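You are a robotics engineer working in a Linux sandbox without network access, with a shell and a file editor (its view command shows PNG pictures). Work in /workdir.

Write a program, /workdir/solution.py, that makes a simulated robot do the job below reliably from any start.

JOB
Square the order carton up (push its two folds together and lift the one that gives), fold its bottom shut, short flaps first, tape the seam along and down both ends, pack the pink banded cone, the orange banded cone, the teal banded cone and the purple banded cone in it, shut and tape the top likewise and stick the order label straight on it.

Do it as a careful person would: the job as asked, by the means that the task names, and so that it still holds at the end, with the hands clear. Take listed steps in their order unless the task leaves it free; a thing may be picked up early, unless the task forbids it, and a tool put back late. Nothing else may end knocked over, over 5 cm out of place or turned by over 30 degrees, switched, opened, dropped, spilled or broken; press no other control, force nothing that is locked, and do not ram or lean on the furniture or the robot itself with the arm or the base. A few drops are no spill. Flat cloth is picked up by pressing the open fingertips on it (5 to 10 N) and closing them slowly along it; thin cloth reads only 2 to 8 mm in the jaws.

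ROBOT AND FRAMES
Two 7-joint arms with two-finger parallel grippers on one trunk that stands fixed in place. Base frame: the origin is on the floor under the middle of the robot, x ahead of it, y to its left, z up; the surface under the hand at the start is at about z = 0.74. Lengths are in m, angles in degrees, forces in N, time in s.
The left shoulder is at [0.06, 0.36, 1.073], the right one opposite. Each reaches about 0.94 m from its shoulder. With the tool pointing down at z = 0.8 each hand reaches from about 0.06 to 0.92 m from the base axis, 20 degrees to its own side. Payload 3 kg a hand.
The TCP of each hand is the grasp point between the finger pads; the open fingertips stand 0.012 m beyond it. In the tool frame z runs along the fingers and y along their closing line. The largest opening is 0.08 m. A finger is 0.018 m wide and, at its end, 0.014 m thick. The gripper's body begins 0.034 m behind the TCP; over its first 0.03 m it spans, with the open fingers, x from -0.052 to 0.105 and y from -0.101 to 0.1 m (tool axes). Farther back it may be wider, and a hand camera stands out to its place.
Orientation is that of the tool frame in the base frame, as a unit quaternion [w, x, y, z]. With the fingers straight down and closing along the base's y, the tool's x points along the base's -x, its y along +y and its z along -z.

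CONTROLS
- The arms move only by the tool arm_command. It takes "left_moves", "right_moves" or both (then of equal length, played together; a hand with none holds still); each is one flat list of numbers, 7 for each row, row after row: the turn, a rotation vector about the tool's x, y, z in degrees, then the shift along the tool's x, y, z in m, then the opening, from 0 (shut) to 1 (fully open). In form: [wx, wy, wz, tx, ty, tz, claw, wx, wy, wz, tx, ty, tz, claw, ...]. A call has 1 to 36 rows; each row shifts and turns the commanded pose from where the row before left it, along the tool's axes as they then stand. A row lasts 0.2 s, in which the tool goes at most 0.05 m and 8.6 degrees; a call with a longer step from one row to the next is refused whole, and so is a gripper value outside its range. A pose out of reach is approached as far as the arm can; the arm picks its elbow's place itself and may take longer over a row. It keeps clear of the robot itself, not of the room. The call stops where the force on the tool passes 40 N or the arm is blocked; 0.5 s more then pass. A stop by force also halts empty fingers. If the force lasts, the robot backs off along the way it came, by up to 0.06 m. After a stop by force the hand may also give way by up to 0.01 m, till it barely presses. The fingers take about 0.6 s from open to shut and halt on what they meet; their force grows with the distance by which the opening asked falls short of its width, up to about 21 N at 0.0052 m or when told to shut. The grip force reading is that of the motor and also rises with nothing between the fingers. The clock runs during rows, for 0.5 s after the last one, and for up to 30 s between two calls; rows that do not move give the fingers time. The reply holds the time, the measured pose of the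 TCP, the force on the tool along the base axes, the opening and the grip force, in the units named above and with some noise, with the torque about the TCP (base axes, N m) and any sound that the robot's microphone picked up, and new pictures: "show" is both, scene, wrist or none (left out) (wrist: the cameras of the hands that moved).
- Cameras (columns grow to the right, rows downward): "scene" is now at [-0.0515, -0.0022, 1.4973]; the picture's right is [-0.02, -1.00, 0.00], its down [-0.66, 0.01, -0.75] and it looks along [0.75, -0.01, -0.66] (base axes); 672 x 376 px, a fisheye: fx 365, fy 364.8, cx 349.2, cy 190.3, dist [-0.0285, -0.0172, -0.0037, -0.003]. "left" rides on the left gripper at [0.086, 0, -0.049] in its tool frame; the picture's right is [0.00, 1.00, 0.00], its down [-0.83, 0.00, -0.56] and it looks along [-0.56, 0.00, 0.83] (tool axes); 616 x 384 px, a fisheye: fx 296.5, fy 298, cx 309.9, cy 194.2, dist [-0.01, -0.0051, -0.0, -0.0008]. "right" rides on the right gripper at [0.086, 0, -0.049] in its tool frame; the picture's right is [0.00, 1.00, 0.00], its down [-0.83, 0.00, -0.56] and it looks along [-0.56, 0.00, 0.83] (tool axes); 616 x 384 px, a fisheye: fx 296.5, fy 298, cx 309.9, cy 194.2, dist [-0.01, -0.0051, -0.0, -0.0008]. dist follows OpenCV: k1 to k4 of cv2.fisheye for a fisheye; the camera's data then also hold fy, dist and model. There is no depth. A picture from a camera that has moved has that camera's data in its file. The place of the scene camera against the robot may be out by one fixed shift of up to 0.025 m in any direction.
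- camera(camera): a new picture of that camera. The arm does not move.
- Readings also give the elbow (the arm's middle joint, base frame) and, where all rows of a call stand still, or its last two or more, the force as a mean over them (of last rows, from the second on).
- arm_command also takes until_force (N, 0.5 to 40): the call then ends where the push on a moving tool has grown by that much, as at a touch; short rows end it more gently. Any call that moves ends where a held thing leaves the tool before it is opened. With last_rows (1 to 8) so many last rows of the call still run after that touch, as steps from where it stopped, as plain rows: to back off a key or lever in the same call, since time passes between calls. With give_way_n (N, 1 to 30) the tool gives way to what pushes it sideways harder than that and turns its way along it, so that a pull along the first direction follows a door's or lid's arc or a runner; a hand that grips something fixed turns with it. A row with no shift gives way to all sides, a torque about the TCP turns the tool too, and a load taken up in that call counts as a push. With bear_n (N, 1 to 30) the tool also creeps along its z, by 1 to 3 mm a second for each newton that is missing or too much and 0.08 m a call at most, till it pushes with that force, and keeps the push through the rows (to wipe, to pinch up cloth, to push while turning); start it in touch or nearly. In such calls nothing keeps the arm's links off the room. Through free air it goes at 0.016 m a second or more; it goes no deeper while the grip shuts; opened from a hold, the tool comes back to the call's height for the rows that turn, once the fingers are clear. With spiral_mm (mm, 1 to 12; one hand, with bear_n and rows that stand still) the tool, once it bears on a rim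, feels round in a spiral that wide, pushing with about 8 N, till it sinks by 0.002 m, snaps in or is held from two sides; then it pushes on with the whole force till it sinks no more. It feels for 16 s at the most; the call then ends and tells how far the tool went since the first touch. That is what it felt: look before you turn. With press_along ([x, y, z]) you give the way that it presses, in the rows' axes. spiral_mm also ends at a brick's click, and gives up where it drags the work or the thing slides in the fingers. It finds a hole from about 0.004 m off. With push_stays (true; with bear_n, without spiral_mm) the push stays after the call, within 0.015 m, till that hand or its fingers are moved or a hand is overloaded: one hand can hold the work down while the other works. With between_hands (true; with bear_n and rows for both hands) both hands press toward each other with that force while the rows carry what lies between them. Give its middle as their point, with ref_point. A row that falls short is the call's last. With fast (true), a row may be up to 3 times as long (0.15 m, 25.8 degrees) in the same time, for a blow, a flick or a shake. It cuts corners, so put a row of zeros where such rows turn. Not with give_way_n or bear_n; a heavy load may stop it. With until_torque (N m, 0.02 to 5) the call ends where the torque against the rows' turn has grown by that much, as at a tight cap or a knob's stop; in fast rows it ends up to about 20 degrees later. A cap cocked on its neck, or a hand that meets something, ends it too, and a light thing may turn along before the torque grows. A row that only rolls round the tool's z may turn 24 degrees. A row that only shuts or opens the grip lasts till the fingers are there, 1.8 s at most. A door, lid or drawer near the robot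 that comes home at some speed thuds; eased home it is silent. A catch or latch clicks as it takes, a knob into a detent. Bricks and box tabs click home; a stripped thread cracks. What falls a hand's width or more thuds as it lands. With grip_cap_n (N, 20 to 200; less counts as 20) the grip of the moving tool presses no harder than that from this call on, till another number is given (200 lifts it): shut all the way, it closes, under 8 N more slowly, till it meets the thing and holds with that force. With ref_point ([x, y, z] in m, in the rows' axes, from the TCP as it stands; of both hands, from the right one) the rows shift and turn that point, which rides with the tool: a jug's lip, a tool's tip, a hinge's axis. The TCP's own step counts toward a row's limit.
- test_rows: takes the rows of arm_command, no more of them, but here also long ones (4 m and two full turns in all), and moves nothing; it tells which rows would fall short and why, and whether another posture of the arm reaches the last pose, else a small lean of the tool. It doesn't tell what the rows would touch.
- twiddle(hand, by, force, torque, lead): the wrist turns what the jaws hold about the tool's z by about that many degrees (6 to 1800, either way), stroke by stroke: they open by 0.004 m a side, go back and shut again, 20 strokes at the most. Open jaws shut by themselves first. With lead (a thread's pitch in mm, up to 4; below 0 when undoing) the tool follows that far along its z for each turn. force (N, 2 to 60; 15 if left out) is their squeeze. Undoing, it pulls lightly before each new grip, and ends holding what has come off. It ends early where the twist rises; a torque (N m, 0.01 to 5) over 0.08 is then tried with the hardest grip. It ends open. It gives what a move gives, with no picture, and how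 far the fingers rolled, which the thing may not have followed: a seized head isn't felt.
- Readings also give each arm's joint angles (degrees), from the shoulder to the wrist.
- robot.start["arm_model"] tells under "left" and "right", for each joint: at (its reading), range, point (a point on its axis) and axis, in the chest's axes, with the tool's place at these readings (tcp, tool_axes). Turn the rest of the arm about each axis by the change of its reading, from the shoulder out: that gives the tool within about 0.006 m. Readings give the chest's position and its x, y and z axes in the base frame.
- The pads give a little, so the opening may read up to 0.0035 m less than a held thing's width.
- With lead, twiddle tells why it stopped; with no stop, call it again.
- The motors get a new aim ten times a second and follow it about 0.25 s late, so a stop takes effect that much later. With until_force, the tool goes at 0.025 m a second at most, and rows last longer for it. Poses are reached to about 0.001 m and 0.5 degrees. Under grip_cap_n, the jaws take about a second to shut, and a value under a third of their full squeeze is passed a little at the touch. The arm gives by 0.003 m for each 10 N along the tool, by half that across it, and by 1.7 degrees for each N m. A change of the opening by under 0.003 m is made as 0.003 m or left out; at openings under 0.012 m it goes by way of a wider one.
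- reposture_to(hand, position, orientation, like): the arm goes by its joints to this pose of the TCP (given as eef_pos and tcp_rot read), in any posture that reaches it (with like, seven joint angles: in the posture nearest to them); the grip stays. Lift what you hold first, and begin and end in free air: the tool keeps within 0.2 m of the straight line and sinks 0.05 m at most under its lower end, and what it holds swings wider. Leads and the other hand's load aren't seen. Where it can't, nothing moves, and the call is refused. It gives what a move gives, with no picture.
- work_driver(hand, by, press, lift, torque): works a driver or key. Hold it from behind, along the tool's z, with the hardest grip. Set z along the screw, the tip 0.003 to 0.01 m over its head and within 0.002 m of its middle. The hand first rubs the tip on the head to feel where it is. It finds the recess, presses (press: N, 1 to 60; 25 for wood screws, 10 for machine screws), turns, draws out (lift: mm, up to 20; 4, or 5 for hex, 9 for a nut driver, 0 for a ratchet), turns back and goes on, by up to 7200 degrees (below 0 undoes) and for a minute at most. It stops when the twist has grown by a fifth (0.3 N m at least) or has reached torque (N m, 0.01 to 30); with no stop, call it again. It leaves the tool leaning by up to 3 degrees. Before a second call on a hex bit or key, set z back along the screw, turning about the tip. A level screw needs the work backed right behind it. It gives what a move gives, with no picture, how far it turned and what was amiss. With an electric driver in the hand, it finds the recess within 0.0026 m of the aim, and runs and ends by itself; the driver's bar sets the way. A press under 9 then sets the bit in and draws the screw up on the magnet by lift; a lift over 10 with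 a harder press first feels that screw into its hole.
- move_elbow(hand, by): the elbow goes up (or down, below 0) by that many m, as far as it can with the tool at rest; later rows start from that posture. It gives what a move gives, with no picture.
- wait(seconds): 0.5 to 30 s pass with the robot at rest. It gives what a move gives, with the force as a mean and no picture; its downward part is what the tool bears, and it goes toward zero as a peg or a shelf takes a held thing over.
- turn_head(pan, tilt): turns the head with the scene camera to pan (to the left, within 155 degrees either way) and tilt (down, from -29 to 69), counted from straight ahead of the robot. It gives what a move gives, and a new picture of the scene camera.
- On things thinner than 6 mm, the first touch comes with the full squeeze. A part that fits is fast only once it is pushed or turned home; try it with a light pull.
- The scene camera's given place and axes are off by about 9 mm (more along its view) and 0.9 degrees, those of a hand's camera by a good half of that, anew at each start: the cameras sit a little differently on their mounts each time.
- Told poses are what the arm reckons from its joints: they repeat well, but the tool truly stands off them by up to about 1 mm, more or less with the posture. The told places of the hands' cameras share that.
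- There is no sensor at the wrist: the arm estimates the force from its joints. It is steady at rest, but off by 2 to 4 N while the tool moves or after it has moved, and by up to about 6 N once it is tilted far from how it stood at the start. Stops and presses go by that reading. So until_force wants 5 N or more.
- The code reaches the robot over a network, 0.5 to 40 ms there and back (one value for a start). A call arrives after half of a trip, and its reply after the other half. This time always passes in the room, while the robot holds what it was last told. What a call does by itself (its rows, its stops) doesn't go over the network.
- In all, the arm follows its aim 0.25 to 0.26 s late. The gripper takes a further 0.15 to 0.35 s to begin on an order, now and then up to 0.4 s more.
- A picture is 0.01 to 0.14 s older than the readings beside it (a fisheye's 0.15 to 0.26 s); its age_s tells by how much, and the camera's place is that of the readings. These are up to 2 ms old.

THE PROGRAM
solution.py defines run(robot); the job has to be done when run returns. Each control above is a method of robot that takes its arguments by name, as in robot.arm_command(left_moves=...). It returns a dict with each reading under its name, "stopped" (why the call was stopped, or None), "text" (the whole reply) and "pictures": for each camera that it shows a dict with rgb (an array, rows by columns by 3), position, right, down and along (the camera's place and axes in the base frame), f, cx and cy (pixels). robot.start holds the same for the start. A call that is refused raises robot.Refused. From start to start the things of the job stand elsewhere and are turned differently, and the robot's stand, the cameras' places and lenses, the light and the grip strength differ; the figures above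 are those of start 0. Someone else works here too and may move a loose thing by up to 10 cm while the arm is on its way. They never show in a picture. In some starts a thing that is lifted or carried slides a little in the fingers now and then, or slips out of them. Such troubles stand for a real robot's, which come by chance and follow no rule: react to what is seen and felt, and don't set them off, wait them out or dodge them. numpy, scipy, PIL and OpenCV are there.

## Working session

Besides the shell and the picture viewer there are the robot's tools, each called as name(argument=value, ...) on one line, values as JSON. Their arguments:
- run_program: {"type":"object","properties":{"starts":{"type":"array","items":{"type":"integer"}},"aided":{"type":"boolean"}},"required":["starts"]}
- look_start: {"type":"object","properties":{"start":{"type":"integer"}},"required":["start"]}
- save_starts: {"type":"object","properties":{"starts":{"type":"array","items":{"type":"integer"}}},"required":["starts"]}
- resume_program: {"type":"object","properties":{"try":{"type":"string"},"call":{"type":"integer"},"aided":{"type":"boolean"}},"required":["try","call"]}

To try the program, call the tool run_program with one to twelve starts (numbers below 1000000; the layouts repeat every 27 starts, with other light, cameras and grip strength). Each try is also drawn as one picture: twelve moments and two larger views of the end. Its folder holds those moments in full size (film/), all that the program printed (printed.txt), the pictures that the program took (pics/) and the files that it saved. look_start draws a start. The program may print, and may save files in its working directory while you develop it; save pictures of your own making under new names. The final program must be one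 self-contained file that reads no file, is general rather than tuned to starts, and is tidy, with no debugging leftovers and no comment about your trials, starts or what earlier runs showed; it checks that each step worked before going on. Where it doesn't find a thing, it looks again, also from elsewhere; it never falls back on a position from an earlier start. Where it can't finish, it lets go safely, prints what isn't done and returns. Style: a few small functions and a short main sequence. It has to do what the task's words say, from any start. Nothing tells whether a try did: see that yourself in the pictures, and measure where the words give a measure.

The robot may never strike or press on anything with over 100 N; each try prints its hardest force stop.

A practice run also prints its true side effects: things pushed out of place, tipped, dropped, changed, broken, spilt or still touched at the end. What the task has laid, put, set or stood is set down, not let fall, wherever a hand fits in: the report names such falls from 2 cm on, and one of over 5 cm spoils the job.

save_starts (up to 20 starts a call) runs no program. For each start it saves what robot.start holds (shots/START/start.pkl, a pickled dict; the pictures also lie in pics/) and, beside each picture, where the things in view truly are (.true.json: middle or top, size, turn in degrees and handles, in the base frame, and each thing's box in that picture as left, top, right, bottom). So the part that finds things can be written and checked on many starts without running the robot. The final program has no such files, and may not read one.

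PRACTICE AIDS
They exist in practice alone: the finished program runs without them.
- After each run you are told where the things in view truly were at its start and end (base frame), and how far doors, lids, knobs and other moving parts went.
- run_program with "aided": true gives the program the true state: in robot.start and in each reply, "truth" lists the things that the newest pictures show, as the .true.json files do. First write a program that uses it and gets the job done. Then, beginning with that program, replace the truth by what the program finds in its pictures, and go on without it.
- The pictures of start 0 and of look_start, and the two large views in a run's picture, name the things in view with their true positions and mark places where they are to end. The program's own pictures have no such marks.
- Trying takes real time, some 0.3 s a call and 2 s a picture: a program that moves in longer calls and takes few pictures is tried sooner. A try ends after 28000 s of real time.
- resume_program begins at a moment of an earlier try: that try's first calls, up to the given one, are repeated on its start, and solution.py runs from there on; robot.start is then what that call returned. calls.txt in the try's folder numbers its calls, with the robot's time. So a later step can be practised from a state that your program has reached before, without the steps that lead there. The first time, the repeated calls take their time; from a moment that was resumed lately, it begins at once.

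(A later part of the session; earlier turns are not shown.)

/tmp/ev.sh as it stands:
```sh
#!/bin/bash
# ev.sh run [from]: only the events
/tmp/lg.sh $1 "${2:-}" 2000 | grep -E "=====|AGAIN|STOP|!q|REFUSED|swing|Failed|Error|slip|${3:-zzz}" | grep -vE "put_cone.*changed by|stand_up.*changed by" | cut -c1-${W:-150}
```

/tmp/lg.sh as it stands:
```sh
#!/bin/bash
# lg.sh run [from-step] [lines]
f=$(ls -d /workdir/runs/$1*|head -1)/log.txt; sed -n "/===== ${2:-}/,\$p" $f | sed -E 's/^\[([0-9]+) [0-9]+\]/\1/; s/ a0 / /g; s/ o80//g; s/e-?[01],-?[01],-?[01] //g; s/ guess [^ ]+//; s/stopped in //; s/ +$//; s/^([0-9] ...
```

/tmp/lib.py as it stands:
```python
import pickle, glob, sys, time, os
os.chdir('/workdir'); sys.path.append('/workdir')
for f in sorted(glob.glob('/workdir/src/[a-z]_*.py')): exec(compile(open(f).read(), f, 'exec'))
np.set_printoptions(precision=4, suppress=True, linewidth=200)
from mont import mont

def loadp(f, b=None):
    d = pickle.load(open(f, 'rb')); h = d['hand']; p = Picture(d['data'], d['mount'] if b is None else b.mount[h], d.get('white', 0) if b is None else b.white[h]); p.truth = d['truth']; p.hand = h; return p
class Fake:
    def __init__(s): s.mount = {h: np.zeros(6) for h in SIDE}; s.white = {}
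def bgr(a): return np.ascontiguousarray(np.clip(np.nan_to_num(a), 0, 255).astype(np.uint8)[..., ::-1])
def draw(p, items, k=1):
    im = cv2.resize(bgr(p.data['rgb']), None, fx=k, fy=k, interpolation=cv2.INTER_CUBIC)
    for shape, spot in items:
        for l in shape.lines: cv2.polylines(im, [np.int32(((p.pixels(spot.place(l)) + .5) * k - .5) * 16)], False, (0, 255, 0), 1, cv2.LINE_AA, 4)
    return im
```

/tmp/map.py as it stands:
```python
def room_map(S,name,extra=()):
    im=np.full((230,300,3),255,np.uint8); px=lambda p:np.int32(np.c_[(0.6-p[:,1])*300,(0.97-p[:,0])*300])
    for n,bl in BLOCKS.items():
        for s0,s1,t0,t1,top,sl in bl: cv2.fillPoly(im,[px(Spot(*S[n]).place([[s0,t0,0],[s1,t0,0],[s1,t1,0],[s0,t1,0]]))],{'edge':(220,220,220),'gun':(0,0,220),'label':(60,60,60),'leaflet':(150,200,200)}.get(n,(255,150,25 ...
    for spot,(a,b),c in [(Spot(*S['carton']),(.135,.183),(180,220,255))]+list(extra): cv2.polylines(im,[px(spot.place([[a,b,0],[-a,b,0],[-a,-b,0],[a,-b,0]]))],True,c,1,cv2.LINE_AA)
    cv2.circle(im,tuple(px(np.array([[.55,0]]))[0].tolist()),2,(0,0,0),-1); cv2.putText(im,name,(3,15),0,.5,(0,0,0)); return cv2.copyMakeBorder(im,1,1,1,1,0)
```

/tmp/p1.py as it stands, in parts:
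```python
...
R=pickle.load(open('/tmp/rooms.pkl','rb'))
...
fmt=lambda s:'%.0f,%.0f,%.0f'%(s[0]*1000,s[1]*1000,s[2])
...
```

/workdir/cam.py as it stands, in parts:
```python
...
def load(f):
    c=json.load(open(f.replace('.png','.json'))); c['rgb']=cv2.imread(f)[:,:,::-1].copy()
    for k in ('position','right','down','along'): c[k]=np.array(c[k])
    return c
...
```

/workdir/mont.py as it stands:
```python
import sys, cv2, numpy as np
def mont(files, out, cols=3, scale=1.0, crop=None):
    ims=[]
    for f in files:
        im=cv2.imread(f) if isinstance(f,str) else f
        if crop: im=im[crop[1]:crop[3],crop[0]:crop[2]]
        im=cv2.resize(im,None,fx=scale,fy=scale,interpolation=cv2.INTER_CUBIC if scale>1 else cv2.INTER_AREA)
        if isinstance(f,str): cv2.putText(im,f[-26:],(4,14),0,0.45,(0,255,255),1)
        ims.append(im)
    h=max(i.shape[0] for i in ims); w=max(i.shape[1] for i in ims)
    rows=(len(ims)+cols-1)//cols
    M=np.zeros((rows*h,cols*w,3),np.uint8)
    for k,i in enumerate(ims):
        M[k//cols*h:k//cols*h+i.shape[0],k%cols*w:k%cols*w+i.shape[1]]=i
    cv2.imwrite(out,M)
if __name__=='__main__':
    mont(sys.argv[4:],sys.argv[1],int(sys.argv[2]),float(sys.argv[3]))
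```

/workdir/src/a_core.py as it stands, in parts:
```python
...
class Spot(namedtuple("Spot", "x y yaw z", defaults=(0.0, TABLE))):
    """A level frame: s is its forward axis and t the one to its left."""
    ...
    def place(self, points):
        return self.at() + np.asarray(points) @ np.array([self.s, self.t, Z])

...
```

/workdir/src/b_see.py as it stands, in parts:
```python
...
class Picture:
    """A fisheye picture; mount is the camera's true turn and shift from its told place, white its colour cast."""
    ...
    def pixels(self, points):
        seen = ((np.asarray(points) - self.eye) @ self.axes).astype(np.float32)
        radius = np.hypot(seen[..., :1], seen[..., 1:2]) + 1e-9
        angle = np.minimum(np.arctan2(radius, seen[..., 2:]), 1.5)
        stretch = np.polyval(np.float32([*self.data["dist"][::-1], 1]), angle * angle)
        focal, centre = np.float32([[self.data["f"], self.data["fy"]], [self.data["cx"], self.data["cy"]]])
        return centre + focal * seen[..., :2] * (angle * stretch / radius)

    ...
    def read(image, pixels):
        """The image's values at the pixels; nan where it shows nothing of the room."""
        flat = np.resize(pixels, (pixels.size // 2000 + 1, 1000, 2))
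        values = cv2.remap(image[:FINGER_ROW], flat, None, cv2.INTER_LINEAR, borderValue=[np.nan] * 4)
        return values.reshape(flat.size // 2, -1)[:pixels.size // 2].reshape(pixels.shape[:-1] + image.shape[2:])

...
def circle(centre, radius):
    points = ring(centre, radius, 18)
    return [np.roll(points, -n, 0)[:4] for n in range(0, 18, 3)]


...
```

```bash
cd /workdir; /tmp/lg.sh 074_start103 open 60; echo; /tmp/ev.sh 074_start101 find "taped"; echo; /tmp/ev.sh 074_start105 find "taped"
```

```text
===== open after call 71
  fit slide_flat/look [11, 12] card 594,41,2.5 a90 c1.00 s0.59 true ? bw=178 lw=2
  plan open_out/slide_flat 522,14,-50.0 cost 1.77 here 5.89
84 open_out/slide_flat | l 589,190,766 F0,0,-1 o0 | r 601,-107,766 F0,0,1 o0
85 <genexpr>/press | l 589,190,762 F0,1,1 o0
86 <genexpr>/press | l 589,190,762 e1,0,2 F-2,2,5 o0
87 <genexpr>/press | l 589,190,762 e1,0,2 F-2,2,8 o0
88 <genexpr>/press | r 601,-107,766 e0,0,4 F-3,-2,9 o0
89 open_out/slide_flat | l 638,115,764 e2,5,5 F0,11,12 o0 | r 411,-82,765 e2,-1,2 F5,-3,6 o0
AGAIN the flat carton could not be slid into the open
  fit slide_flat/look [13, 14] card 580,34,-11.0 a90 c0.98 s0.59 true ?
  plan open_out/slide_flat 522,13,-50.0 cost 1.70 here 16.21
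102 open_out/slide_flat | l 608,180,766 F2,2,2 o0 | r 552,-111,766 F0,0,1 o0
103 <genexpr>/press | l 608,180,762 F2,0,2 o0
104 <genexpr>/press | l 608,180,762 e0,0,2 F0,1,8 o0
105 <genexpr>/press | l 608,180,762 e0,0,3 F0,2,9 o0
106 <genexpr>/press | r 552,-112,766 e0,0,3 F-2,-2,10 o0
107 open_out/slide_flat | l 638,113,764 e2,5,5 F2,11,10 o0 | r 411,-83,765 e2,0,3 a1 F4,-4,6 o0
AGAIN the flat carton could not be slid into the open
  fit slide_flat/look [15, 16] card 580,35,-12.3 a90 c0.98 s0.59 true ?
  plan open_out/slide_flat 525,11,-50.0 cost 1.45 here 12.67
120 open_out/slide_flat | l 613,179,766 F0,0,1 o0 | r 549,-110,766 F0,0,2 o0
121 <genexpr>/press | l 612,180,763 F0,0,2 o0
122 <genexpr>/press | l 612,180,762 e0,0,2 F-2,1,8 o0
123 <genexpr>/press | r 549,-110,766 e0,0,3 F-3,-2,10 o0
124 open_out/slide_flat | l 640,109,764 e2,3,4 F3,8,9 o0 | r 413,-85,765 e2,0,3 F5,-3,6 o0
AGAIN the flat carton could not be slid into the open
  fit slide_flat/look [17, 18] card 579,38,-15.1 a90 c1.00 s0.60 true ?
  plan open_out/slide_flat 502,-8,-39.2 cost 1.00 here 10.99
137 open_out/slide_flat | l 618,182,766 F0,-1,-2 o0 | r 540,-105,766 F0,1,1 o0
138 <genexpr>/press | l 618,181,763 F0,0,-1 o0
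139 <genexpr>/press | l 618,181,762 e0,0,2 F-1,0,3 o0
140 <genexpr>/press | l 618,181,762 e1,0,3 F-2,1,6 o0
141 <genexpr>/press | r 540,-105,766 e0,0,3 F-3,-2,10 o0
142 open_out/slide_flat | l 600,111,764 e4,5,6 a1 F4,9,13 o0 | r 408,-123,762 F0,0,0 o0
AGAIN the flat carton could not be slid into the open
  fit slide_flat/look [19, 20] card 570,37,-13.2 a90 c1.00 s0.60 true ?
  plan open_out/slide_flat 503,-10,-39.2 cost 0.92 here 10.49
155 open_out/slide_flat | l 604,182,766 F-1,0,2 o0 | r 536,-107,765 F0,-1,1 o0
156 <genexpr>/press | l 604,182,762 F0,0,3 o0
157 <genexpr>/press | l 604,182,762 e0,0,2 F-1,1,8 o0
158 <genexpr>/press | l 604,182,762 e0,0,3 F-2,1,10 o0
159 <genexpr>/press | r 536,-107,766 e0,0,3 F-2,-4,10 o0
160 open_out/slide_flat | l 599,110,764 e3,5,5 a1 F2,12,12 o0 | r 412,-124,765 e3,1,3 a1 F5,-1,5 o0
AGAIN the flat carton could not be slid into the open
  fit slide_flat/look [21, 22] card 566,37,-12.4 a90 c1.00 s0.60 true ?
  plan open_out/slide_flat 503,-10,-39.2 cost 0.89 here 10.69
173 open_out/slide_flat | l 598,181,766 F2,1,1 o0 | r 534,-108,766 F-1,0,0 o0
174 <genexpr>/press | l 597,181,763 F1,1,1 o0
175 <genexpr>/press | l 597,181,762 e0,0,2 F-1,2,6 o0
176 <genexpr>/press | l 598,181,762 e0,0,3 F-2,2,8 o0
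177 <genexpr>/press | r 534,-108,766 e0,0,3 F-4,-2,10 o0
178 open_out/slide_flat | l 599,108,764 e3,4,6 a1 F2,10,12 o0 | r 411,-125,765 e2,0,2 a1 F4,0,6 o0
lide_flat(room)
    ~~~~~~~~~~^^^^^^
  File "solution.py", line 932, in slide_flat
    for attempt in attempts("the flat carton could not be slid into the open", 6):
                   ~~~~~~~~^^^^^^^^^^^^^^^^^^^^^^^^^^^^^^^^^^^^^^^^^^^^^^^^^^^^^^
  File "solution.py", line 1407, in attempts
    for k in _attempts(what, count):

===== find after call 0
===== bench after call 19
===== open after call 71
AGAIN the flat carton could not be slid into the open
AGAIN the flat carton could not be slid into the open
AGAIN the carton would not open
===== stand after call 158
===== square after call 168
AGAIN the carton would not stay square
===== short after call 195
AGAIN the short flaps would not stay folded
AGAIN the carton could not be brought to a good place
===== bottom after call 241
  slip -0.7 mm 2.2 deg grip 25.2
  slip 3.1 mm 2.4 deg grip 26.0
  taped seal/tape_on_top [41, 42] True 999999999999999999999999
  taped <genexpr>/tape_down_end [43] True 999999
  taped <genexpr>/tape_down_end [44] True 999999
===== flip after call 339
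348 transport | l 470,76,825 e2,9,6 a1 F1,1,4 | r 476,-107,824 e1,-8,5 F-1,-1,1 STOP row 1 (left hand): the force on the tool changed by as much
  taped turn_over/tape_on_top [45, 46] False 239990400090909899900000
===== splay after call 365
===== pack after call 383
===== top after call 435
AGAIN the short flaps would not stay folded
  slip -1.1 mm 1.4 deg grip 25.9
  slip 0.8 mm 2.1 deg grip 26.3
  taped seal/tape_on_top [65, 66] True 999999999999999999999999
  taped <genexpr>/tape_down_end [67] True 999999
  taped <genexpr>/tape_down_end [68] True 999999
===== label after call 545
561 transport | l 460,116,831 e2,9,2 F3,3,3 | r 459,-68,831 e1,-9,3 F-2,0,0 STOP row 1 (right hand): the force on the tool changed by as muc
AGAIN the carton could not be brought to a good place
===== end after call 604

===== find after call 0
===== bench after call 19
===== open after call 71
AGAIN the flat carton could not be slid into the open
107 open_out/press | l 656,208,753 e6,14,3 a1 F15,26,3 !q12,41,2,109,7,31,-110 | r 485,-128,758 e-6,-12,-3 a1 F-15,-29,8
AGAIN the carton would not open
125 open_out | l 660,216,753 F1,-1,0 | r 481,-137,810 F0,1,2 STOP row 4 (left hand): the force on the tool passed its limit a
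AGAIN the carton would not open
===== stand after call 156
===== square after call 166
AGAIN the carton would not stay square
===== short after call 193
AGAIN the short flaps would not stay folded
AGAIN the carton could not be brought to a good place
===== bottom after call 239
  slip 2.1 mm -2.1 deg grip 31.3
  slip 5.6 mm -1.6 deg grip 30.9
  taped seal/tape_on_top [41, 42] True 999999999999999999999999
  taped <genexpr>/tape_down_end [43] True 998999
  taped <genexpr>/tape_down_end [44] True 999999
===== flip after call 339
348 transport | l 537,169,824 e0,9,6 F1,1,-2 | r 578,-10,824 e3,-9,6 F0,4,2 STOP row 1 (left hand): the force on the tool changed by as much
  taped turn_over/tape_on_top [45, 46] False 000000000000000004000000
===== splay after call 365
===== pack after call 383
===== top after call 435
AGAIN the short flaps would not stay folded
  slip 2.3 mm -2.0 deg grip 31.4
  slip 4.1 mm -1.5 deg grip 31.1
  taped seal/tape_on_top [65, 66] True 999999999999999999999999
  taped <genexpr>/tape_down_end [67] True 999999
  taped <genexpr>/tape_down_end [68] True 999999
===== label after call 545
561 transport | l 560,198,831 e2,8,3 F1,0,-1 | r 579,14,831 e3,-10,3 F-1,1,2 STOP row 1 (right hand): the force on the tool changed by as muc
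AGAIN the carton could not be brought to a good place
===== end after call 606
```

```bash
cd /workdir; /tmp/ev.sh 074_start104 stand "plan|fit"; ls runs/074_start104 | grep -v pkl; cat /tmp/p1.py
```

```text
===== stand after call 194
  plan stand_up 429,-58,10.9 cost 0.50 here 46.67
  plan stand_up 429,-58,-10.0 cost 0.00 here 11.40
197 stand_up/fly | r 341,153,949 e9,-16,13 F2,0,1 o48 !q42,44,45,90,-63,110,50
198 stand_up | r 367,121,832 e9,-15,13 F1,-1,2 o48 !q40,52,40,95,-68,100,56
199 stand_up | r 367,121,831 e9,-15,13 F1,-1,2 o0 !q40,52,40,95,-68,100,56
200 stand_up | r 342,153,950 e10,-15,14 F0,1,0 o49 !q42,44,44,90,-63,109,50
201 fly/clear | l 500,270,1180 F-3,-1,-3 | r 510,-283,1194 e10,-13,14 F1,-1,1 o49 !q5,-28,19,140,-53,62,-1
  fit stand_up/look [25, 26] card 486,71,-32.8 a18 c0.97 s0.61 true 488,72,57.3 bw=162 lw=18 rw=18
AGAIN the opened carton could not be taken
===== square after call 218
  fit square_up/look [27, 28] card 459,-75,67.6 a21 c0.80 s0.44 true 458,-72,68.3 bbf=-7 bw=161 lw=19 rw=19
  plan square_up 479,6,-22.5 cost 0.25 here 82692.81
AGAIN the carton would not stay square
  fit square_up/look [29, 30] card 470,10,33.1 a89 c0.78 s0.41 true 470,9,32.7 bbf=-7 bw=88 lw=92 rw=92
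===== short after call 245
  fit flap_angle/look [31, 32] card 469,11,33.2 a1 c0.78 s0.40 true 470,9,32.7 bbf=-7 bw=88 lw=92 rw=92
AGAIN the short flaps would not stay folded
  fit flap_angle/look [33, 34] card 468,12,29.5 a100 c0.76 s0.39 true 470,10,30.7 bbf=-7 bw=93 lbf=103 lw=87 rbf=104 rw=87
  fit bring/look [35, 36] card 470,12,30.6 a1 c0.92 s0.35 true 470,10,30.7 bbf=-7 bw=93 lbf=103 lw=87 rbf=104 rw=87
  plan begin_bottom/bring 429,-58,10.9 cost 0.50 here 8.89
AGAIN the carton could not be brought to a good place
  fit bring/look [37, 38] card 429,-63,9.0 a-2 c0.91 s0.37 true 428,-62,11.0 bbf=-6 bw=93 ftf=2 lbf=89 lw=87 rbf=89 rw=87
  plan begin_bottom/bring 429,-58,10.9 cost 0.50 here 0.50
===== bottom after call 291
  fit flap_angle/look [39, 40] card 427,-61,6.6 a-0 c0.97 s0.36 true 428,-62,11.0 bbf=-6 bw=93 ftf=2 lbf=89 lw=87 rbf=89 rw=87
  fit flap_angle/look [41, 42] card 428,-61,8.7 a93 c0.90 s0.40 true 428,-62,11.0 bbf=-6 bw=93 ftf=2 lbf=89 lw=87 rbf=89 rw=87
  fit flap_angle/look [43] card 433,-59,8.6 a90 c1.00 s0.41 true 436,-58,8.6 bbf=90 bw=88 fbf=90 lbf=91 lw=92 rbf=91 rw=92
  fit take_gun/approach [44] red 718,385,0.6 c1.00 s0.69
  slip -1.2 mm 1.9 deg grip 31.7
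  slip -1.0 mm 2.2 deg grip 31.5
  fit seal/look [47, 48] card 435,-57,9.3 a90 c0.97 s0.45 true 437,-58,8.6 bbf=90 btf=2 bw=88 fbf=90 ftf=2 lbf=91 lw=92 rbf=90 rw=92
AGAIN the seam could not be taped
  fit flap_angle/look [51, 52] card 439,-56,8.9 a-24 c0.97 s0.41 true 437,-58,8.6 bbf=90 btf=2 bw=88 fbf=90 ftf=2 lbf=91 lw=92 rbf=90 rw=92
  fit flap_angle/look [53, 54] card 436,-57,9.3 a-3 c0.98 s0.39 true 437,-58,8.6 bbf=90 btf=2 bw=88 fbf=90 ftf=2 lbf=91 lw=92 rbf=90 rw=92
408 fold_short | l 550,-55,946 e1,-1,-98 a2 F0,2,3 !q28,27,13,100,-1,59,-60 | r 324,-59,946 e1,0,-98 a3 F0,-1,1 !q21,-18,31,158,6,32,-32 STOP row 12 (
AGAIN the short flaps would not stay folded
  fit flap_angle/look [55, 56] card 436,-57,8.8 a-2 c0.92 s0.39 true 437,-60,8.6 bbf=90 btf=2 bw=88 fbf=90 lbf=91 lw=92 rbf=90 rw=92
422 fold_short | l 551,-56,946 e2,0,-98 a3 F-1,1,4 !q27,28,14,99,-2,60,-61 | r 324,-58,946 e0,1,-98 a4 F0,0,2 !q21,-18,32,158,5,32,-31 STOP row 12 (ri
AGAIN the short flaps would not stay folded
  fit flap_angle/look [57, 58] card 437,-57,9.0 a-2 c0.95 s0.39 true 437,-60,8.6 bbf=90 btf=2 bw=88 fbf=90 lbf=91 lw=92 rbf=90 rw=92
436 fold_short | l 552,-56,945 e2,0,-99 a3 F-2,0,3 !q27,28,14,99,-2,60,-60 | r 324,-58,946 e1,1,-98 a4 F1,-1,3 !q20,-18,33,158,6,32,-31 STOP row 12 (r
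AGAIN the short flaps would not stay folded
  fit flap_angle/look [59, 60] card 439,-58,8.0 a-4 c0.94 s0.39 true 438,-61,8.6 bbf=90 btf=2 bw=88 fbf=90 lbf=91 lw=92 rbf=91 rw=92
450 fold_short | l 554,-59,945 e2,0,-99 a3 F-3,-1,2 !q27,28,14,98,-2,61,-61 | r 327,-57,945 e1,1,-99 a4 F-1,1,1 !q20,-17,32,158,5,31,-30 STOP row 12 (
    raise Failed(what)
<run_path>.Failed: the short flaps would not stay folded
calls.txt
film
film.png
log.txt
pics
printed.txt
solution.py
exec(open('/tmp/lib.py').read())
ST=pickle.load(open('shots/0/start.pkl','rb')); B=pickle.load(open('/tmp/mounts.pkl','rb'))
if not os.path.exists('/tmp/rooms.pkl'):
    R={}
    for d in sorted(B):
        b=Fake(); b.__dict__=B[d]; P=[loadp(f,b) for f in sorted(glob.glob(d+'/p0*.pkl'))]
        R[d[14:]]={n:tuple(locate(P,*s).spot) for n,s in SEARCH.items()}
    pickle.dump(R,open('/tmp/rooms.pkl','wb'))
R=pickle.load(open('/tmp/rooms.pkl','rb'))
b=Fake(); b.arms={h:Arm(ST,h) for h in SIDE}
def ik(paths):
    o=''
    for h,path in paths.items():
        q=vec(*b.arms[h].posture(path)); E=0; m=99
        for p in path:
            q,e=b.arms[h].inverse(p,q); E=max(E,e); m=min(m,(q-b.arms[h].limits[:,0]).min(),(b.arms[h].limits[:,1]-q).min())
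        o+=' %s e%.0f m%.0f'%(h[0],E*1000,m)
    return o
fmt=lambda s:'%.0f,%.0f,%.0f'%(s[0]*1000,s[1]*1000,s[2])
if __name__=='__main__':
  for n,S in R.items():
    room=Room(b); room.spots={k:Spot(*v) for k,v in S.items()}; print(n,*[k+' '+fmt(room.spots[k]) for k in ('edge','leaflet','gun','label','carton')])
    def do(name,needs,wish,turn=25):
        t=time.time(); s,c=room.plan(*needs,wish,turn); g=room.gaps(s.place(np.vstack([needs[1],swept(needs[0])])),CONES)
        print('    %-6s'%name,fmt(s),'cost %.2f'%c,np.round(g*1000).astype(int),'%.0fs'%(time.time()-t)); return s
    o=do('open',OPEN_NEEDS,room.spots['carton'],60); w=do('sealB',seal_needs(INVERTED),(.56,.06,12),12); do('square',SQUARE_NEEDS,(w.x,w.y,-10),20)
    f=do('flip',FLIP_NEEDS,w,20); do('sealT',seal_needs(UPRIGHT),(f.x,f.y,12),12)
```

```bash
cd /workdir; /tmp/lg.sh 074_start104 bottom 95 | sed -n '18,80p'; /tmp/lg.sh 074_start104 open 70 | grep -E "fit|plan|AGAIN|STOP"
```

```text
  slip -1.2 mm 1.9 deg grip 31.7
339 run_tape/roll | l 256,-85,1068 F-4,4,-6 o22 T0.61 O21.8
340 along_wall/roll | l 270,-83,1067 e-2,0,-1 a2 F-10,1,-7 o22 T-0.25 O22.1  heard: rip
341 along_wall/roll | l 271,-83,1087 a2 F-9,3,-8 o22 T-0.20 O22.1  heard: rip
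342 along_wall/roll | l 270,-83,1107 a2 F-10,2,-8 o22 T-0.29 O22.1  heard: rip
343 onto_top/roll | l 275,-82,1136 F-5,3,-8 o22 T0.56 O21.8
344 onto_top/roll | l 292,-80,1137 F-3,3,-6 o22 T0.47 O21.8
345 onto_top/press | l 293,-80,1134 F-4,4,-7 o22
346 onto_top/press | l 292,-79,1131 F-4,4,-6 o22
347 onto_top/press | l 293,-79,1130 e0,0,2 F-6,3,-1 o22  heard: rip
348 onto_top/press | l 293,-80,1130 e0,0,3 F-6,4,2 o22
349 run_tape/roll | l 342,-72,1134 e0,0,3 F-4,3,2 o22 T0.65 O21.8  heard: rip
350 run_tape | r 444,-124,973 F2,2,-1
351 run_tape | r 444,-124,954 e1,-1,11 F-6,2,30
352 run_tape/roll | l 582,-36,1128 e0,0,3 a1 F-4,4,5 o22 T0.12 O21.8  heard: rip, rip, rip, rip, rip
353 run_tape/roll | l 697,-19,1051 F-4,2,-7 o22 T0.69 O21.8
354 along_wall/roll | l 691,-18,1052 e4,2,2 a1 F3,5,-5 o23 T1.51 O22.6  heard: rip
355 along_wall/roll | l 691,-18,1032 e3,2,1 a1 F0,5,-5 o23 T1.43 O22.6  heard: rip
356 along_wall/roll | l 691,-18,1012 e3,2,1 a1 F-1,4,-6 o23 T1.48 O22.6  heard: rip
357 <genexpr>/roll | l 646,-24,1048 e3,2,0 a1 F-1,5,-5 o23 T1.32 O22.6  heard: snap
358 run_tape/roll | l 667,-23,1048 F-4,3,-7 o23 T0.75 O22.6
359 run_tape/roll | l 396,98,1198 F-6,3,-7 o22 T0.64 O21.8
  slip -1.0 mm 2.2 deg grip 31.5
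365 put_gun | l 537,417,881 F-1,1,-2 o22
366 put_gun | l 537,416,772 a1 F-3,-1,-1 o22
367 put_gun | l 537,416,772 F-1,0,1 o64
368 put_gun | l 537,416,871 F0,1,0 o64
  fit seal/look [47, 48] card 435,-57,9.3 a90 c0.97 s0.45 true 437,-58,8.6 bbf=90 btf=2 bw=88 fbf=90 ftf=2 lbf=91 lw=92 rbf=90 rw=92
  taped seal/tape_on_top [47, 48] True 999999999999999999999999
  taped <genexpr>/tape_down_end [49] True 999999
  taped <genexpr>/tape_down_end [50] False 000000
AGAIN the seam could not be taped
  fit flap_angle/look [51, 52] card 439,-56,8.9 a-24 c0.97 s0.41 true 437,-58,8.6 bbf=90 btf=2 bw=88 fbf=90 ftf=2 lbf=91 lw=92 rbf=90 rw=92
  fit flap_angle/look [53, 54] card 436,-57,9.3 a-3 c0.98 s0.39 true 437,-58,8.6 bbf=90 btf=2 bw=88 fbf=90 ftf=2 lbf=91 lw=92 rbf=90 rw=92
407 fold_short | l 614,-44,998 F1,-1,-1 | r 257,-70,998 F1,0,2
408 fold_short | l 550,-55,946 e1,-1,-98 a2 F0,2,3 !q28,27,13,100,-1,59,-60 | r 324,-59,946 e1,0,-98 a3 F0,-1,1 !q21,-18,31,158,6,32,-32 STOP row 12 (left hand): the forc
AGAIN the short flaps would not stay folded
  fit flap_angle/look [55, 56] card 436,-57,8.8 a-2 c0.92 s0.39 true 437,-60,8.6 bbf=90 btf=2 bw=88 fbf=90 lbf=91 lw=92 rbf=90 rw=92
421 fold_short | l 614,-46,999 F-1,0,-1 | r 258,-68,999 F2,1,2
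422 fold_short | l 551,-56,946 e2,0,-98 a3 F-1,1,4 !q27,28,14,99,-2,60,-61 | r 324,-58,946 e0,1,-98 a4 F0,0,2 !q21,-18,32,158,5,32,-31 STOP row 12 (right hand): the force
AGAIN the short flaps would not stay folded
  fit flap_angle/look [57, 58] card 437,-57,9.0 a-2 c0.95 s0.39 true 437,-60,8.6 bbf=90 btf=2 bw=88 fbf=90 lbf=91 lw=92 rbf=90 rw=92
435 fold_short | l 615,-46,999 F-1,-1,0 | r 258,-69,999 F0,-1,0
436 fold_short | l 552,-56,945 e2,0,-99 a3 F-2,0,3 !q27,28,14,99,-2,60,-60 | r 324,-58,946 e1,1,-98 a4 F1,-1,3 !q20,-18,33,158,6,32,-31 STOP row 12 (right hand): the forc
AGAIN the short flaps would not stay folded
  fit flap_angle/look [59, 60] card 439,-58,8.0 a-4 c0.94 s0.39 true 438,-61,8.6 bbf=90 btf=2 bw=88 fbf=90 lbf=91 lw=92 rbf=91 rw=92
449 fold_short | l 619,-49,998 F-1,0,0 | r 259,-67,998 F1,2,1
450 fold_short | l 554,-59,945 e2,0,-99 a3 F-3,-1,2 !q27,28,14,98,-2,61,-61 | r 327,-57,945 e1,1,-99 a4 F-1,1,1 !q20,-17,32,158,5,31,-30 STOP row 12 (left hand): the forc
1210, in seal
    fold_short(room, top)
    ~~~~~~~~~~^^^^^^^^^^^
  File "solution.py", line 1064, in fold_short
    for attempt in attempts("the short flaps would not stay folded", 4):
                   ~~~~~~~~^^^^^^^^^^^^^^^^^^^^^^^^^^^^^^^^^^^^^^^^^^^^
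  File "solution.py", line 1407, in attempts
    for k in _attempts(what, count):
             ~~~~~~~~~^^^^^^^^^^^^^
  File "solution.py", line 858, in attempts
    raise Failed(what)
<run_path>.Failed: the short flaps would not stay folded

  fit slide_flat/look [11, 12] card 465,128,6.4 a90 c0.97 s0.60 true ? lw=2
  plan open_out/slide_flat 434,81,-38.2 cost 0.55 here 12.66
AGAIN the flat carton could not be slid into the open
  fit slide_flat/look [13, 14] card 446,86,-29.6 a90 c0.96 s0.60 true ?
  plan open_out/slide_flat 456,70,-33.5 cost 0.17 here 0.53
AGAIN the flat carton could not be slid into the open
  fit slide_flat/look [15, 16] card 455,71,-33.5 a90 c0.96 s0.60 true ?
  plan open_out/slide_flat 456,71,-33.6 cost 0.13 here 0.13
  fit open_out/look [17, 18] card 453,70,-33.5 a23 c0.96 s0.60 true 456,73,56.5 bw=157 lw=23 rw=23
AGAIN the carton would not open
149 open_out | l 557,228,754 e1,2,2 F0,1,-1 | r 384,-34,874 e-21,-31,-15 a1 F0,-2,2 !q24,7,21,145,-5,29,-8 STOP row 18 (left hand): the force on the tool passed its limit
  fit open_out/look [19, 20] card 463,84,-33.7 a22 c0.96 s0.60 true 416,120,56.5 bw=158 lw=22 rw=22
AGAIN the carton would not open
164 open_out | l 575,253,753 F0,0,-1 | r 357,-76,809 e1,1,2 F0,0,0 STOP row 4 (left hand): the force on the tool passed its limit a
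  fit open_out/look [21, 22] card 463,84,-33.6 a22 c0.97 s0.61 true 466,86,56.5 bw=158 lw=22 rw=22
AGAIN the carton would not open
  fit open_out/look [23, 24] card 463,83,-33.8 a26 c0.96 s0.60 true 468,87,56.5 bw=154 lw=26 rw=26
  plan stand_up 429,-58,10.9 cost 0.50 here 46.67
  plan stand_up 429,-58,-10.0 cost 0.00 here 11.40
  fit stand_up/look [25, 26] card 486,71,-32.8 a18 c0.97 s0.61 true 488,72,57.3 bw=162 lw=18 rw=18
AGAIN the opened carton could not be taken
```

View /workdir/runs/074_start104/film.png

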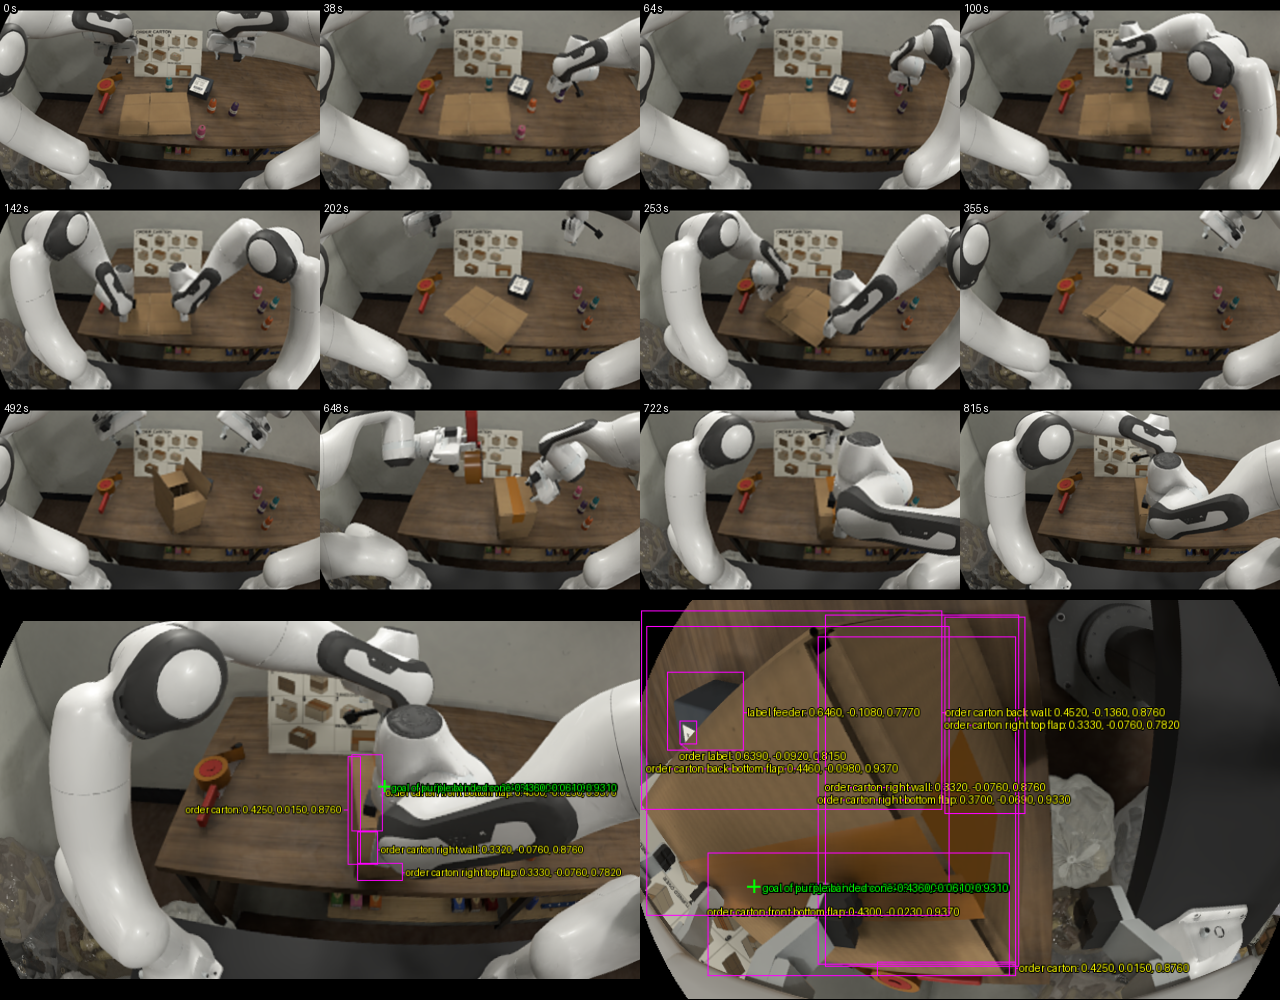

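```bash
cd /workdir; cat /tmp/lib.py; cat /tmp/show.py; ls runs/074_start104/*tape*pkl; cat > /tmp/tp.py <<'E'
exec(open('/tmp/lib.py').read())
run=glob.glob('runs/'+sys.argv[1]+'*')[0]; ims=[]
for n in sys.argv[2:]:
    k,spot,pts=pickle.load(open(run+'/tape%03d.pkl'%int(n),'rb')); d=pickle.load(open(glob.glob(run+'/p%03d_*'%k)[0],'rb'))
    p=Picture(d['data'],d['mount'],d['white']); im=np.array(d['data']['rgb']).copy()
    for u in p.pixels(Spot(*spot).place(pts)): cv2.circle(im,tuple(int(v) for v in u),2,(0,255,0),-1)
    ims.append(im)
cv2.imwrite('v/a.png',np.hstack(ims)[...,::-1])
E
python3 /tmp/tp.py 074_start104 49 50
```

```text
import pickle, glob, sys, time, os
os.chdir('/workdir'); sys.path.append('/workdir')
for f in sorted(glob.glob('/workdir/src/[a-z]_*.py')): exec(compile(open(f).read(), f, 'exec'))
np.set_printoptions(precision=4, suppress=True, linewidth=200)
from mont import mont

def loadp(f, b=None):
    d = pickle.load(open(f, 'rb')); h = d['hand']; p = Picture(d['data'], d['mount'] if b is None else b.mount[h], d.get('white', 0) if b is None else b.white[h]); p.truth = d['truth']; p.hand = h; return p
class Fake:
    def __init__(s): s.mount = {h: np.zeros(6) for h in SIDE}; s.white = {}
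def bgr(a): return np.ascontiguousarray(np.clip(np.nan_to_num(a), 0, 255).astype(np.uint8)[..., ::-1])
def draw(p, items, k=1):
    im = cv2.resize(bgr(p.data['rgb']), None, fx=k, fy=k, interpolation=cv2.INTER_CUBIC)
    for shape, spot in items:
        for l in shape.lines: cv2.polylines(im, [np.int32(((p.pixels(spot.place(l)) + .5) * k - .5) * 16)], False, (0, 255, 0), 1, cv2.LINE_AA, 4)
    return im
# usage: show.py run fitnumber [scale]  -> v/a.png
exec(open('/tmp/lib.py').read())
run=glob.glob('runs/%s*'%sys.argv[1])[0]; k=float(os.environ.get('K',1.3)); ims=[]
for n in sys.argv[2:]:
    f='%s/f%03d.pkl'%(run,int(n)); F=pickle.load(open(f,'rb')) if os.path.exists(f) else dict(pics=[int(n)],lines=[])
    for m in F['pics'][-2:]:
        p=loadp(glob.glob('%s/p%03d_*'%(run,m))[0]); im=cv2.resize(bgr(p.data['rgb']),None,fx=k,fy=k,interpolation=cv2.INTER_CUBIC)
        for l in F['lines']: cv2.polylines(im,[np.int32(((p.pixels(l)+.5)*k-.5)*16)],False,(0,255,0),1,cv2.LINE_AA,4)
        ims.append(im[:int(320*k)])
if len(ims)%2 and len(ims)>1: ims.append(0*ims[0])
cv2.imwrite('v/a.png',np.vstack([np.hstack(ims[i:i+2]) for i in range(0,len(ims),2)]))
runs/074_start104/p049_<genexpr>.tape_down_end_left.pkl
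runs/074_start104/p050_<genexpr>.tape_down_end_left.pkl
runs/074_start104/tape047.pkl
runs/074_start104/tape049.pkl
runs/074_start104/tape050.pkl
```

View /workdir/v/a.png

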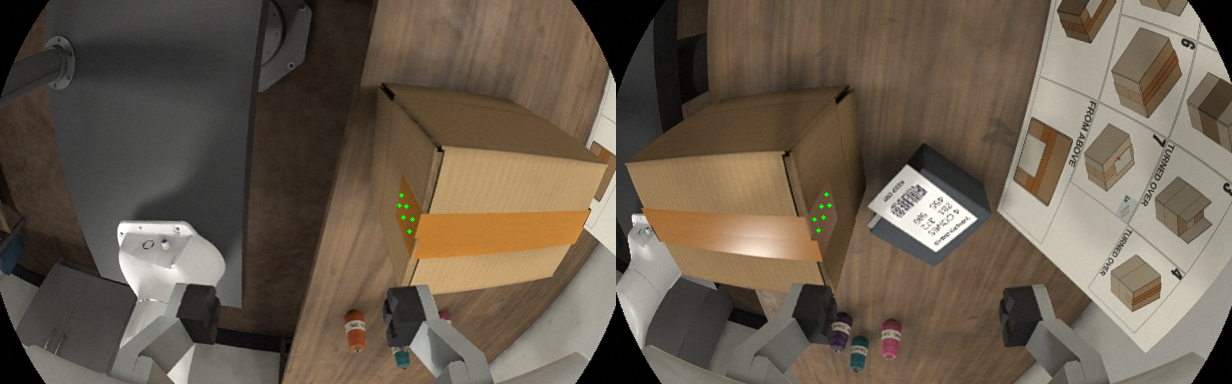

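```bash
cd /workdir; K=1 python3 /tmp/show.py 074_start103 12 16; /tmp/lg.sh 074_start103 find 30 | grep fit | cut -c1-110;  /tmp/lg.sh 074_start104 find 30 | grep fit | cut -c1-110; python3 - <<'E'
import pickle,glob
last={}
for f in sorted(glob.glob('runs/074_start104/p0*.pkl')):
    T=pickle.load(open(f,'rb'))['truth']
    for n in ('label feeder',):
        if n in T:
            v={k:T[n][k] for k in T[n] if k in('centre','turn','size','top')}
            if str(v)!=last.get(n): print(f[18:],v); last[n]=str(v)
print(T.keys())
E
```

```text
  fit find_all [] wood 395,0,0.0 c0.83 s0.74
  fit find_all [] white wood 863,21,5.9 c0.95 s0.77
  fit find_all [] red 774,270,-2.3 c0.97 s0.65
  fit find_all [] white slate 643,-220,-24.1 c1.00 s0.83
  fit find_all [] card 595,42,2.5 c1.00 s0.58
  fit find_all [] pink 480,-285,0.0 c0.79 s0.68
  fit find_all [] orange 443,-190,0.0 c0.74 s0.67
  fit find_all [] teal 770,72,0.0 c0.76 s0.62
  fit find_all [] purple 430,-101,0.0 c0.63 s0.64
  fit pick_cone/approach [7] pink 481,-284,0.0 c0.75 s0.68
  fit pick_cone/approach [8] orange 445,-190,0.0 c0.73 s0.69
  fit find_all [] wood 296,0,0.0 c0.82 s0.71
  fit find_all [] white wood 752,89,2.1 c0.94 s0.79
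  fit find_all [] red 717,383,0.1 c0.96 s0.68
  fit find_all [] white slate 618,-101,-21.8 c1.00 s0.85
  fit find_all [] card 466,125,6.3 c0.94 s0.61
  fit find_all [] pink 341,-103,0.0 c0.69 s0.70
  fit find_all [] orange 504,-166,0.0 c0.75 s0.69
  fit find_all [] teal 644,68,0.0 c0.78 s0.70
  fit find_all [] purple 490,-285,0.0 c0.67 s0.65
  fit pick_cone/approach [7] purple 489,-285,0.0 c0.76 s0.65
  fit pick_cone/approach [8] pink 339,-101,0.0 c0.80 s0.63
p003_find_all.survey_left.pkl {'centre': [0.642, -0.113, 0.777], 'size': [0.12, 0.118, 0.075]}
p050_<genexpr>.tape_down_end_left.pkl {'centre': [0.646, -0.108, 0.777], 'size': [0.12, 0.118, 0.075]}
dict_keys(['order carton', 'pink banded cone', 'order carton inside', 'orange banded cone', 'teal banded cone', 'purple banded cone', 'order label', 'order carton back bottom flap', 'order carton front bottom flap', 'order carton right bottom flap', 'order carton left bottom flap', 'order carton back wall', 'order carton right wall', 'order carton left wall', 'order carton back top flap', 'order carton front top flap'])
```

View /workdir/v/a.png

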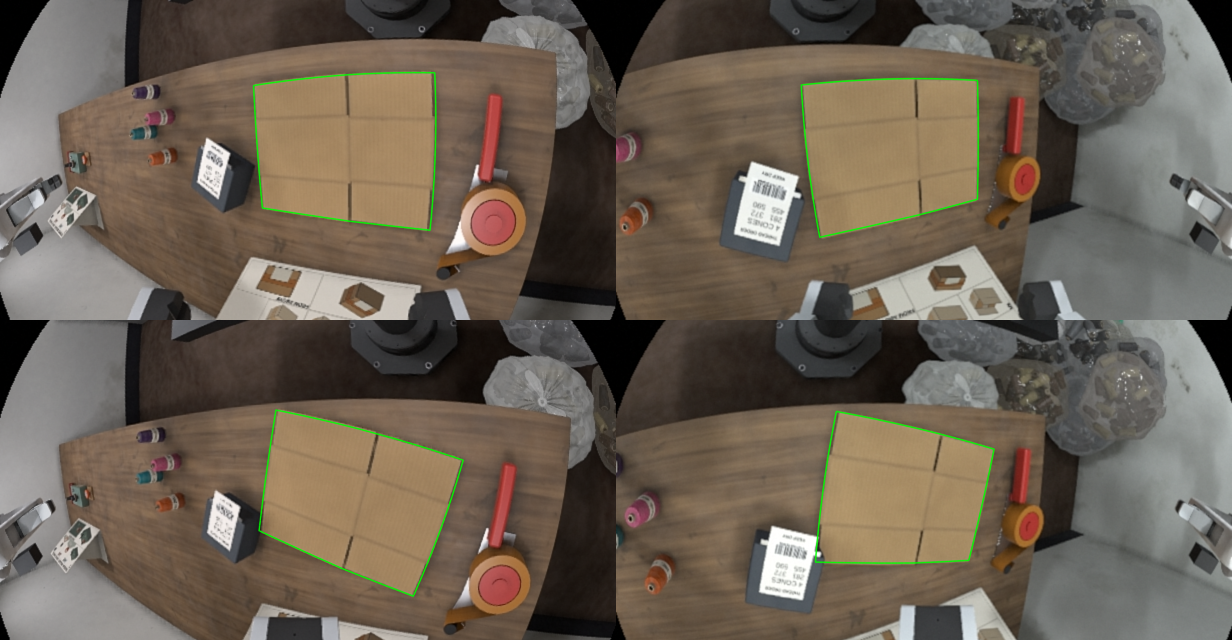

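```bash
cd /workdir; cat /tmp/dry.py; cat > /tmp/q1.py <<'E'
exec(open('/tmp/p1.py').read().split("if __name__")[0])
for n in sorted(R,key=int):
    S=R[n]; print(n,int(n)%27,*[k[:3]+' '+fmt(S[k]) for k in ('edge','leaflet','gun','label','carton')])
E
python3 /tmp/q1.py
```

```text
# dry run: kinematics and clearances only
__name__='x'; exec(open('/tmp/p1.py').read()); exec(open('/tmp/map.py').read())
def where():
    f=sys._getframe(2); n=[]
    while f and f.f_code.co_name!='<module>': n.append(f.f_code.co_name); f=f.f_back
    return '/'.join([x for x in n[::-1] if x not in('<lambda>','shift','grip','s_open')][-2:])
class Rob:
    Refused=KeyError
    start=ST
class DB(Bot):
    def __init__(s):
        Bot.__init__(s,Rob); s.q={h:vec(*ST[h+'_joint angles']) for h in SIDE}; s.W={}
    def note(s,k,v):
        s.W[k]=max(s.W.get(k,-1e9),v)
    def call(s,c,**a):
        if c=='reposture_to': s.q[a['hand']]=vec(*a['like'])
        return True
    def pose(s,h): return s.aim[h] if hasattr(s,'q') else Bot.pose(s,h)
    def move(s,paths,step=.045,turn=8,claw=None,**o):
        paths={h:p if isinstance(p,list) else [p] for h,p in paths.items()}; w=where(); s.prev=getattr(s,'last',''); s.last=s.prev if 'clear' in w[-5:] else w; w+='<'+s.prev if 'clear' in w[-5:] else ''
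        for h,rows in s.rows(paths,.04,12).items():
            for _,pose in rows:
                s.q[h],e=s.arms[h].inverse(pose,s.q[h])
                if e>.008: s.note(w+' '+h[0]+' reach',e*1000)
                wo=['edge','lane']+(list(CONES) if 'cone' in w else [])+(['gun'] if 'gun' in w else [])+(['label'] if 'take_label' in w else []); G=s.room.gaps(pose[0]+HAND@pose[1].T,wo); g=G.min(); nm=[n for n,bl in BLOCKS.items() if n in s.room.spots and n not in wo for _ in bl][G.argmin()]
                if g<.006: s.note(w+' '+h[0]+' gap:'+nm,-g*1000)
            s.aim[h]=rows[-1][1]
        return True
    def press(s,*a,**k): return True
    heard=property(lambda s:'rip snap',lambda s,v:0)
    def opening(s,h): return {'pick_cone':.033,'put_cone':.033,'stand_up':.003,'carry':.003,'let_go':0}.get(where().split('/')[-1],.022)
    def picture(s,h): return None
def dlook(s,name,shape,angles=(90,90),**k):
    s.n=getattr(s,'n',0)+(angles==(20,120)); s.pictures=[]; w=sys._getframe(2).f_code.co_name; w2=sys._getframe(1).f_code.co_name; s.k=getattr(s,'k',0)+(w=='fold_short'); top=sys._getframe(1).f_locals.get('top')
    s.angle={(2,60):35,(20,120):30 if s.n==1 else 89}.get(angles,{'splay':-53,'fold_short':(0 if top==INVERTED else -25) if s.k in(1,4) else 90,'seal':0 if top==INVERTED else -53}.get(w,90)); return Fit(s.spots[name],s.angle,1,1)
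def dappr(s,name,hand,hover,shape=None): s.bot.move({hand:hover(s.spots[name])}); return s.spots[name]
Room.look,Room.approach=dlook,dappr
_plan=Room.plan
def dplan(s,*a):
    r=_plan(s,*a); s.out.append('%s(%.1f)'%(fmt(r[0]),r[1](r[0]))); return r
Room.plan=dplan
tape_on_top=lambda room,top:sys._getframe(1).f_code.co_name=='seal'
taped=lambda *a:True
gun_slip=lambda b:dict(slide=0,droop=14)
free_places=lambda room:[Spot(x,y) for y in (-.48,-.59) for x in (.58,.69)]
exec(open(sys.argv[1]).read())
for k in (sys.argv[2:] or range(27)):
    bot=DB(); room=Room(bot); bot.room=room; room.out=[]; room.first=None; room.spots={n:Spot(*v) for n,v in R[str(k)].items()}
    try:
        for n,fn in STEPS[1:]: fn(room)
    except Failed as e: room.out.append('FAILED %s'%e)
    print(k,*dict.fromkeys(room.out),'\n     ','; '.join('%s %.0f'%(k,v*(-1 if 'gap' in k else 1)) for k,v in bot.W.items()),flush=True)
0 0 edg 395,0,0 lea 867,154,-15 gun 687,380,0 lab 684,-153,0 car 561,161,-12
1 1 edg 395,0,0 lea 844,184,3 gun 666,382,2 lab 674,-103,26 car 553,133,27
2 2 edg 346,0,0 lea 843,90,-9 gun 752,372,-2 lab 659,-126,-6 car 589,160,9
3 3 edg 441,0,0 lea 929,73,15 gun 853,371,1 lab 767,-92,-11 car 657,145,4
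4 4 edg 396,0,0 lea 873,-129,10 gun 774,223,1 lab 716,-272,-3 car 647,-27,35
5 5 edg 403,0,0 lea 914,82,-3 gun 740,339,1 lab 737,-144,-22 car 623,38,-25
6 6 edg 394,0,0 lea 880,21,1 gun 736,340,0 lab 744,-155,4 car 535,119,21
7 7 edg 495,0,0 lea 959,-98,8 gun 857,231,2 lab 783,-354,-12 car 654,-17,13
8 8 edg 444,0,0 lea 907,141,-15 gun 808,341,1 lab 801,-200,4 car 711,90,-14
9 9 edg 446,0,0 lea 943,-77,-3 gun 812,287,7 lab 739,-197,-11 car 631,-9,-26
10 10 edg 345,0,0 lea 771,215,4 gun 722,395,7 lab 565,-107,4 car 523,135,11
11 11 edg 401,0,0 lea 891,-96,4 gun 754,230,-1 lab 713,-316,19 car 580,21,30
12 12 edg 293,0,0 lea 705,251,-12 gun 628,340,3 lab 607,-152,8 car 520,102,-4
13 13 edg 295,0,0 lea 754,85,-6 gun 684,442,1 lab 619,-61,-10 car 591,219,-10
14 14 edg 495,0,0 lea 965,158,-11 gun 793,358,-7 lab 793,-107,-9 car 698,138,11
15 15 edg 396,0,0 lea 875,155,1 gun 742,304,4 lab 612,-196,-23 car 574,64,2
16 16 edg 445,0,0 lea 915,98,-0 gun 799,341,0 lab 765,-175,0 car 655,100,0
17 17 edg 393,0,0 lea 836,176,-7 gun 759,393,3 lab 711,-159,-25 car 535,168,-13
18 18 edg 295,0,0 lea 740,239,-3 gun 617,424,1 lab 599,-57,5 car 453,193,-3
19 19 edg 499,0,0 lea 965,10,6 gun 867,351,8 lab 770,-173,9 car 691,111,-7
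20 20 edg 395,0,0 lea 867,53,-11 gun 758,391,3 lab 658,-116,14 car 526,143,14
21 21 edg 395,0,0 lea 849,43,0 gun 755,402,4 lab 693,-98,10 car 598,142,13
22 22 edg 398,0,0 lea 864,19,5 gun 778,267,-3 lab 642,-220,-24 car 596,40,2
23 23 edg 296,0,0 lea 754,87,2 gun 719,384,0 lab 620,-104,-21 car 467,125,6
24 24 edg 395,0,0 lea 848,157,0 gun 810,359,1 lab 743,-128,-28 car 594,146,-1
25 25 edg 395,0,0 lea 873,217,12 gun 743,358,-0 lab 728,-171,4 car 726,130,7
26 26 edg 294,0,0 lea 741,239,10 gun 652,450,8 lab 644,-52,-3 car 486,95,-28
```

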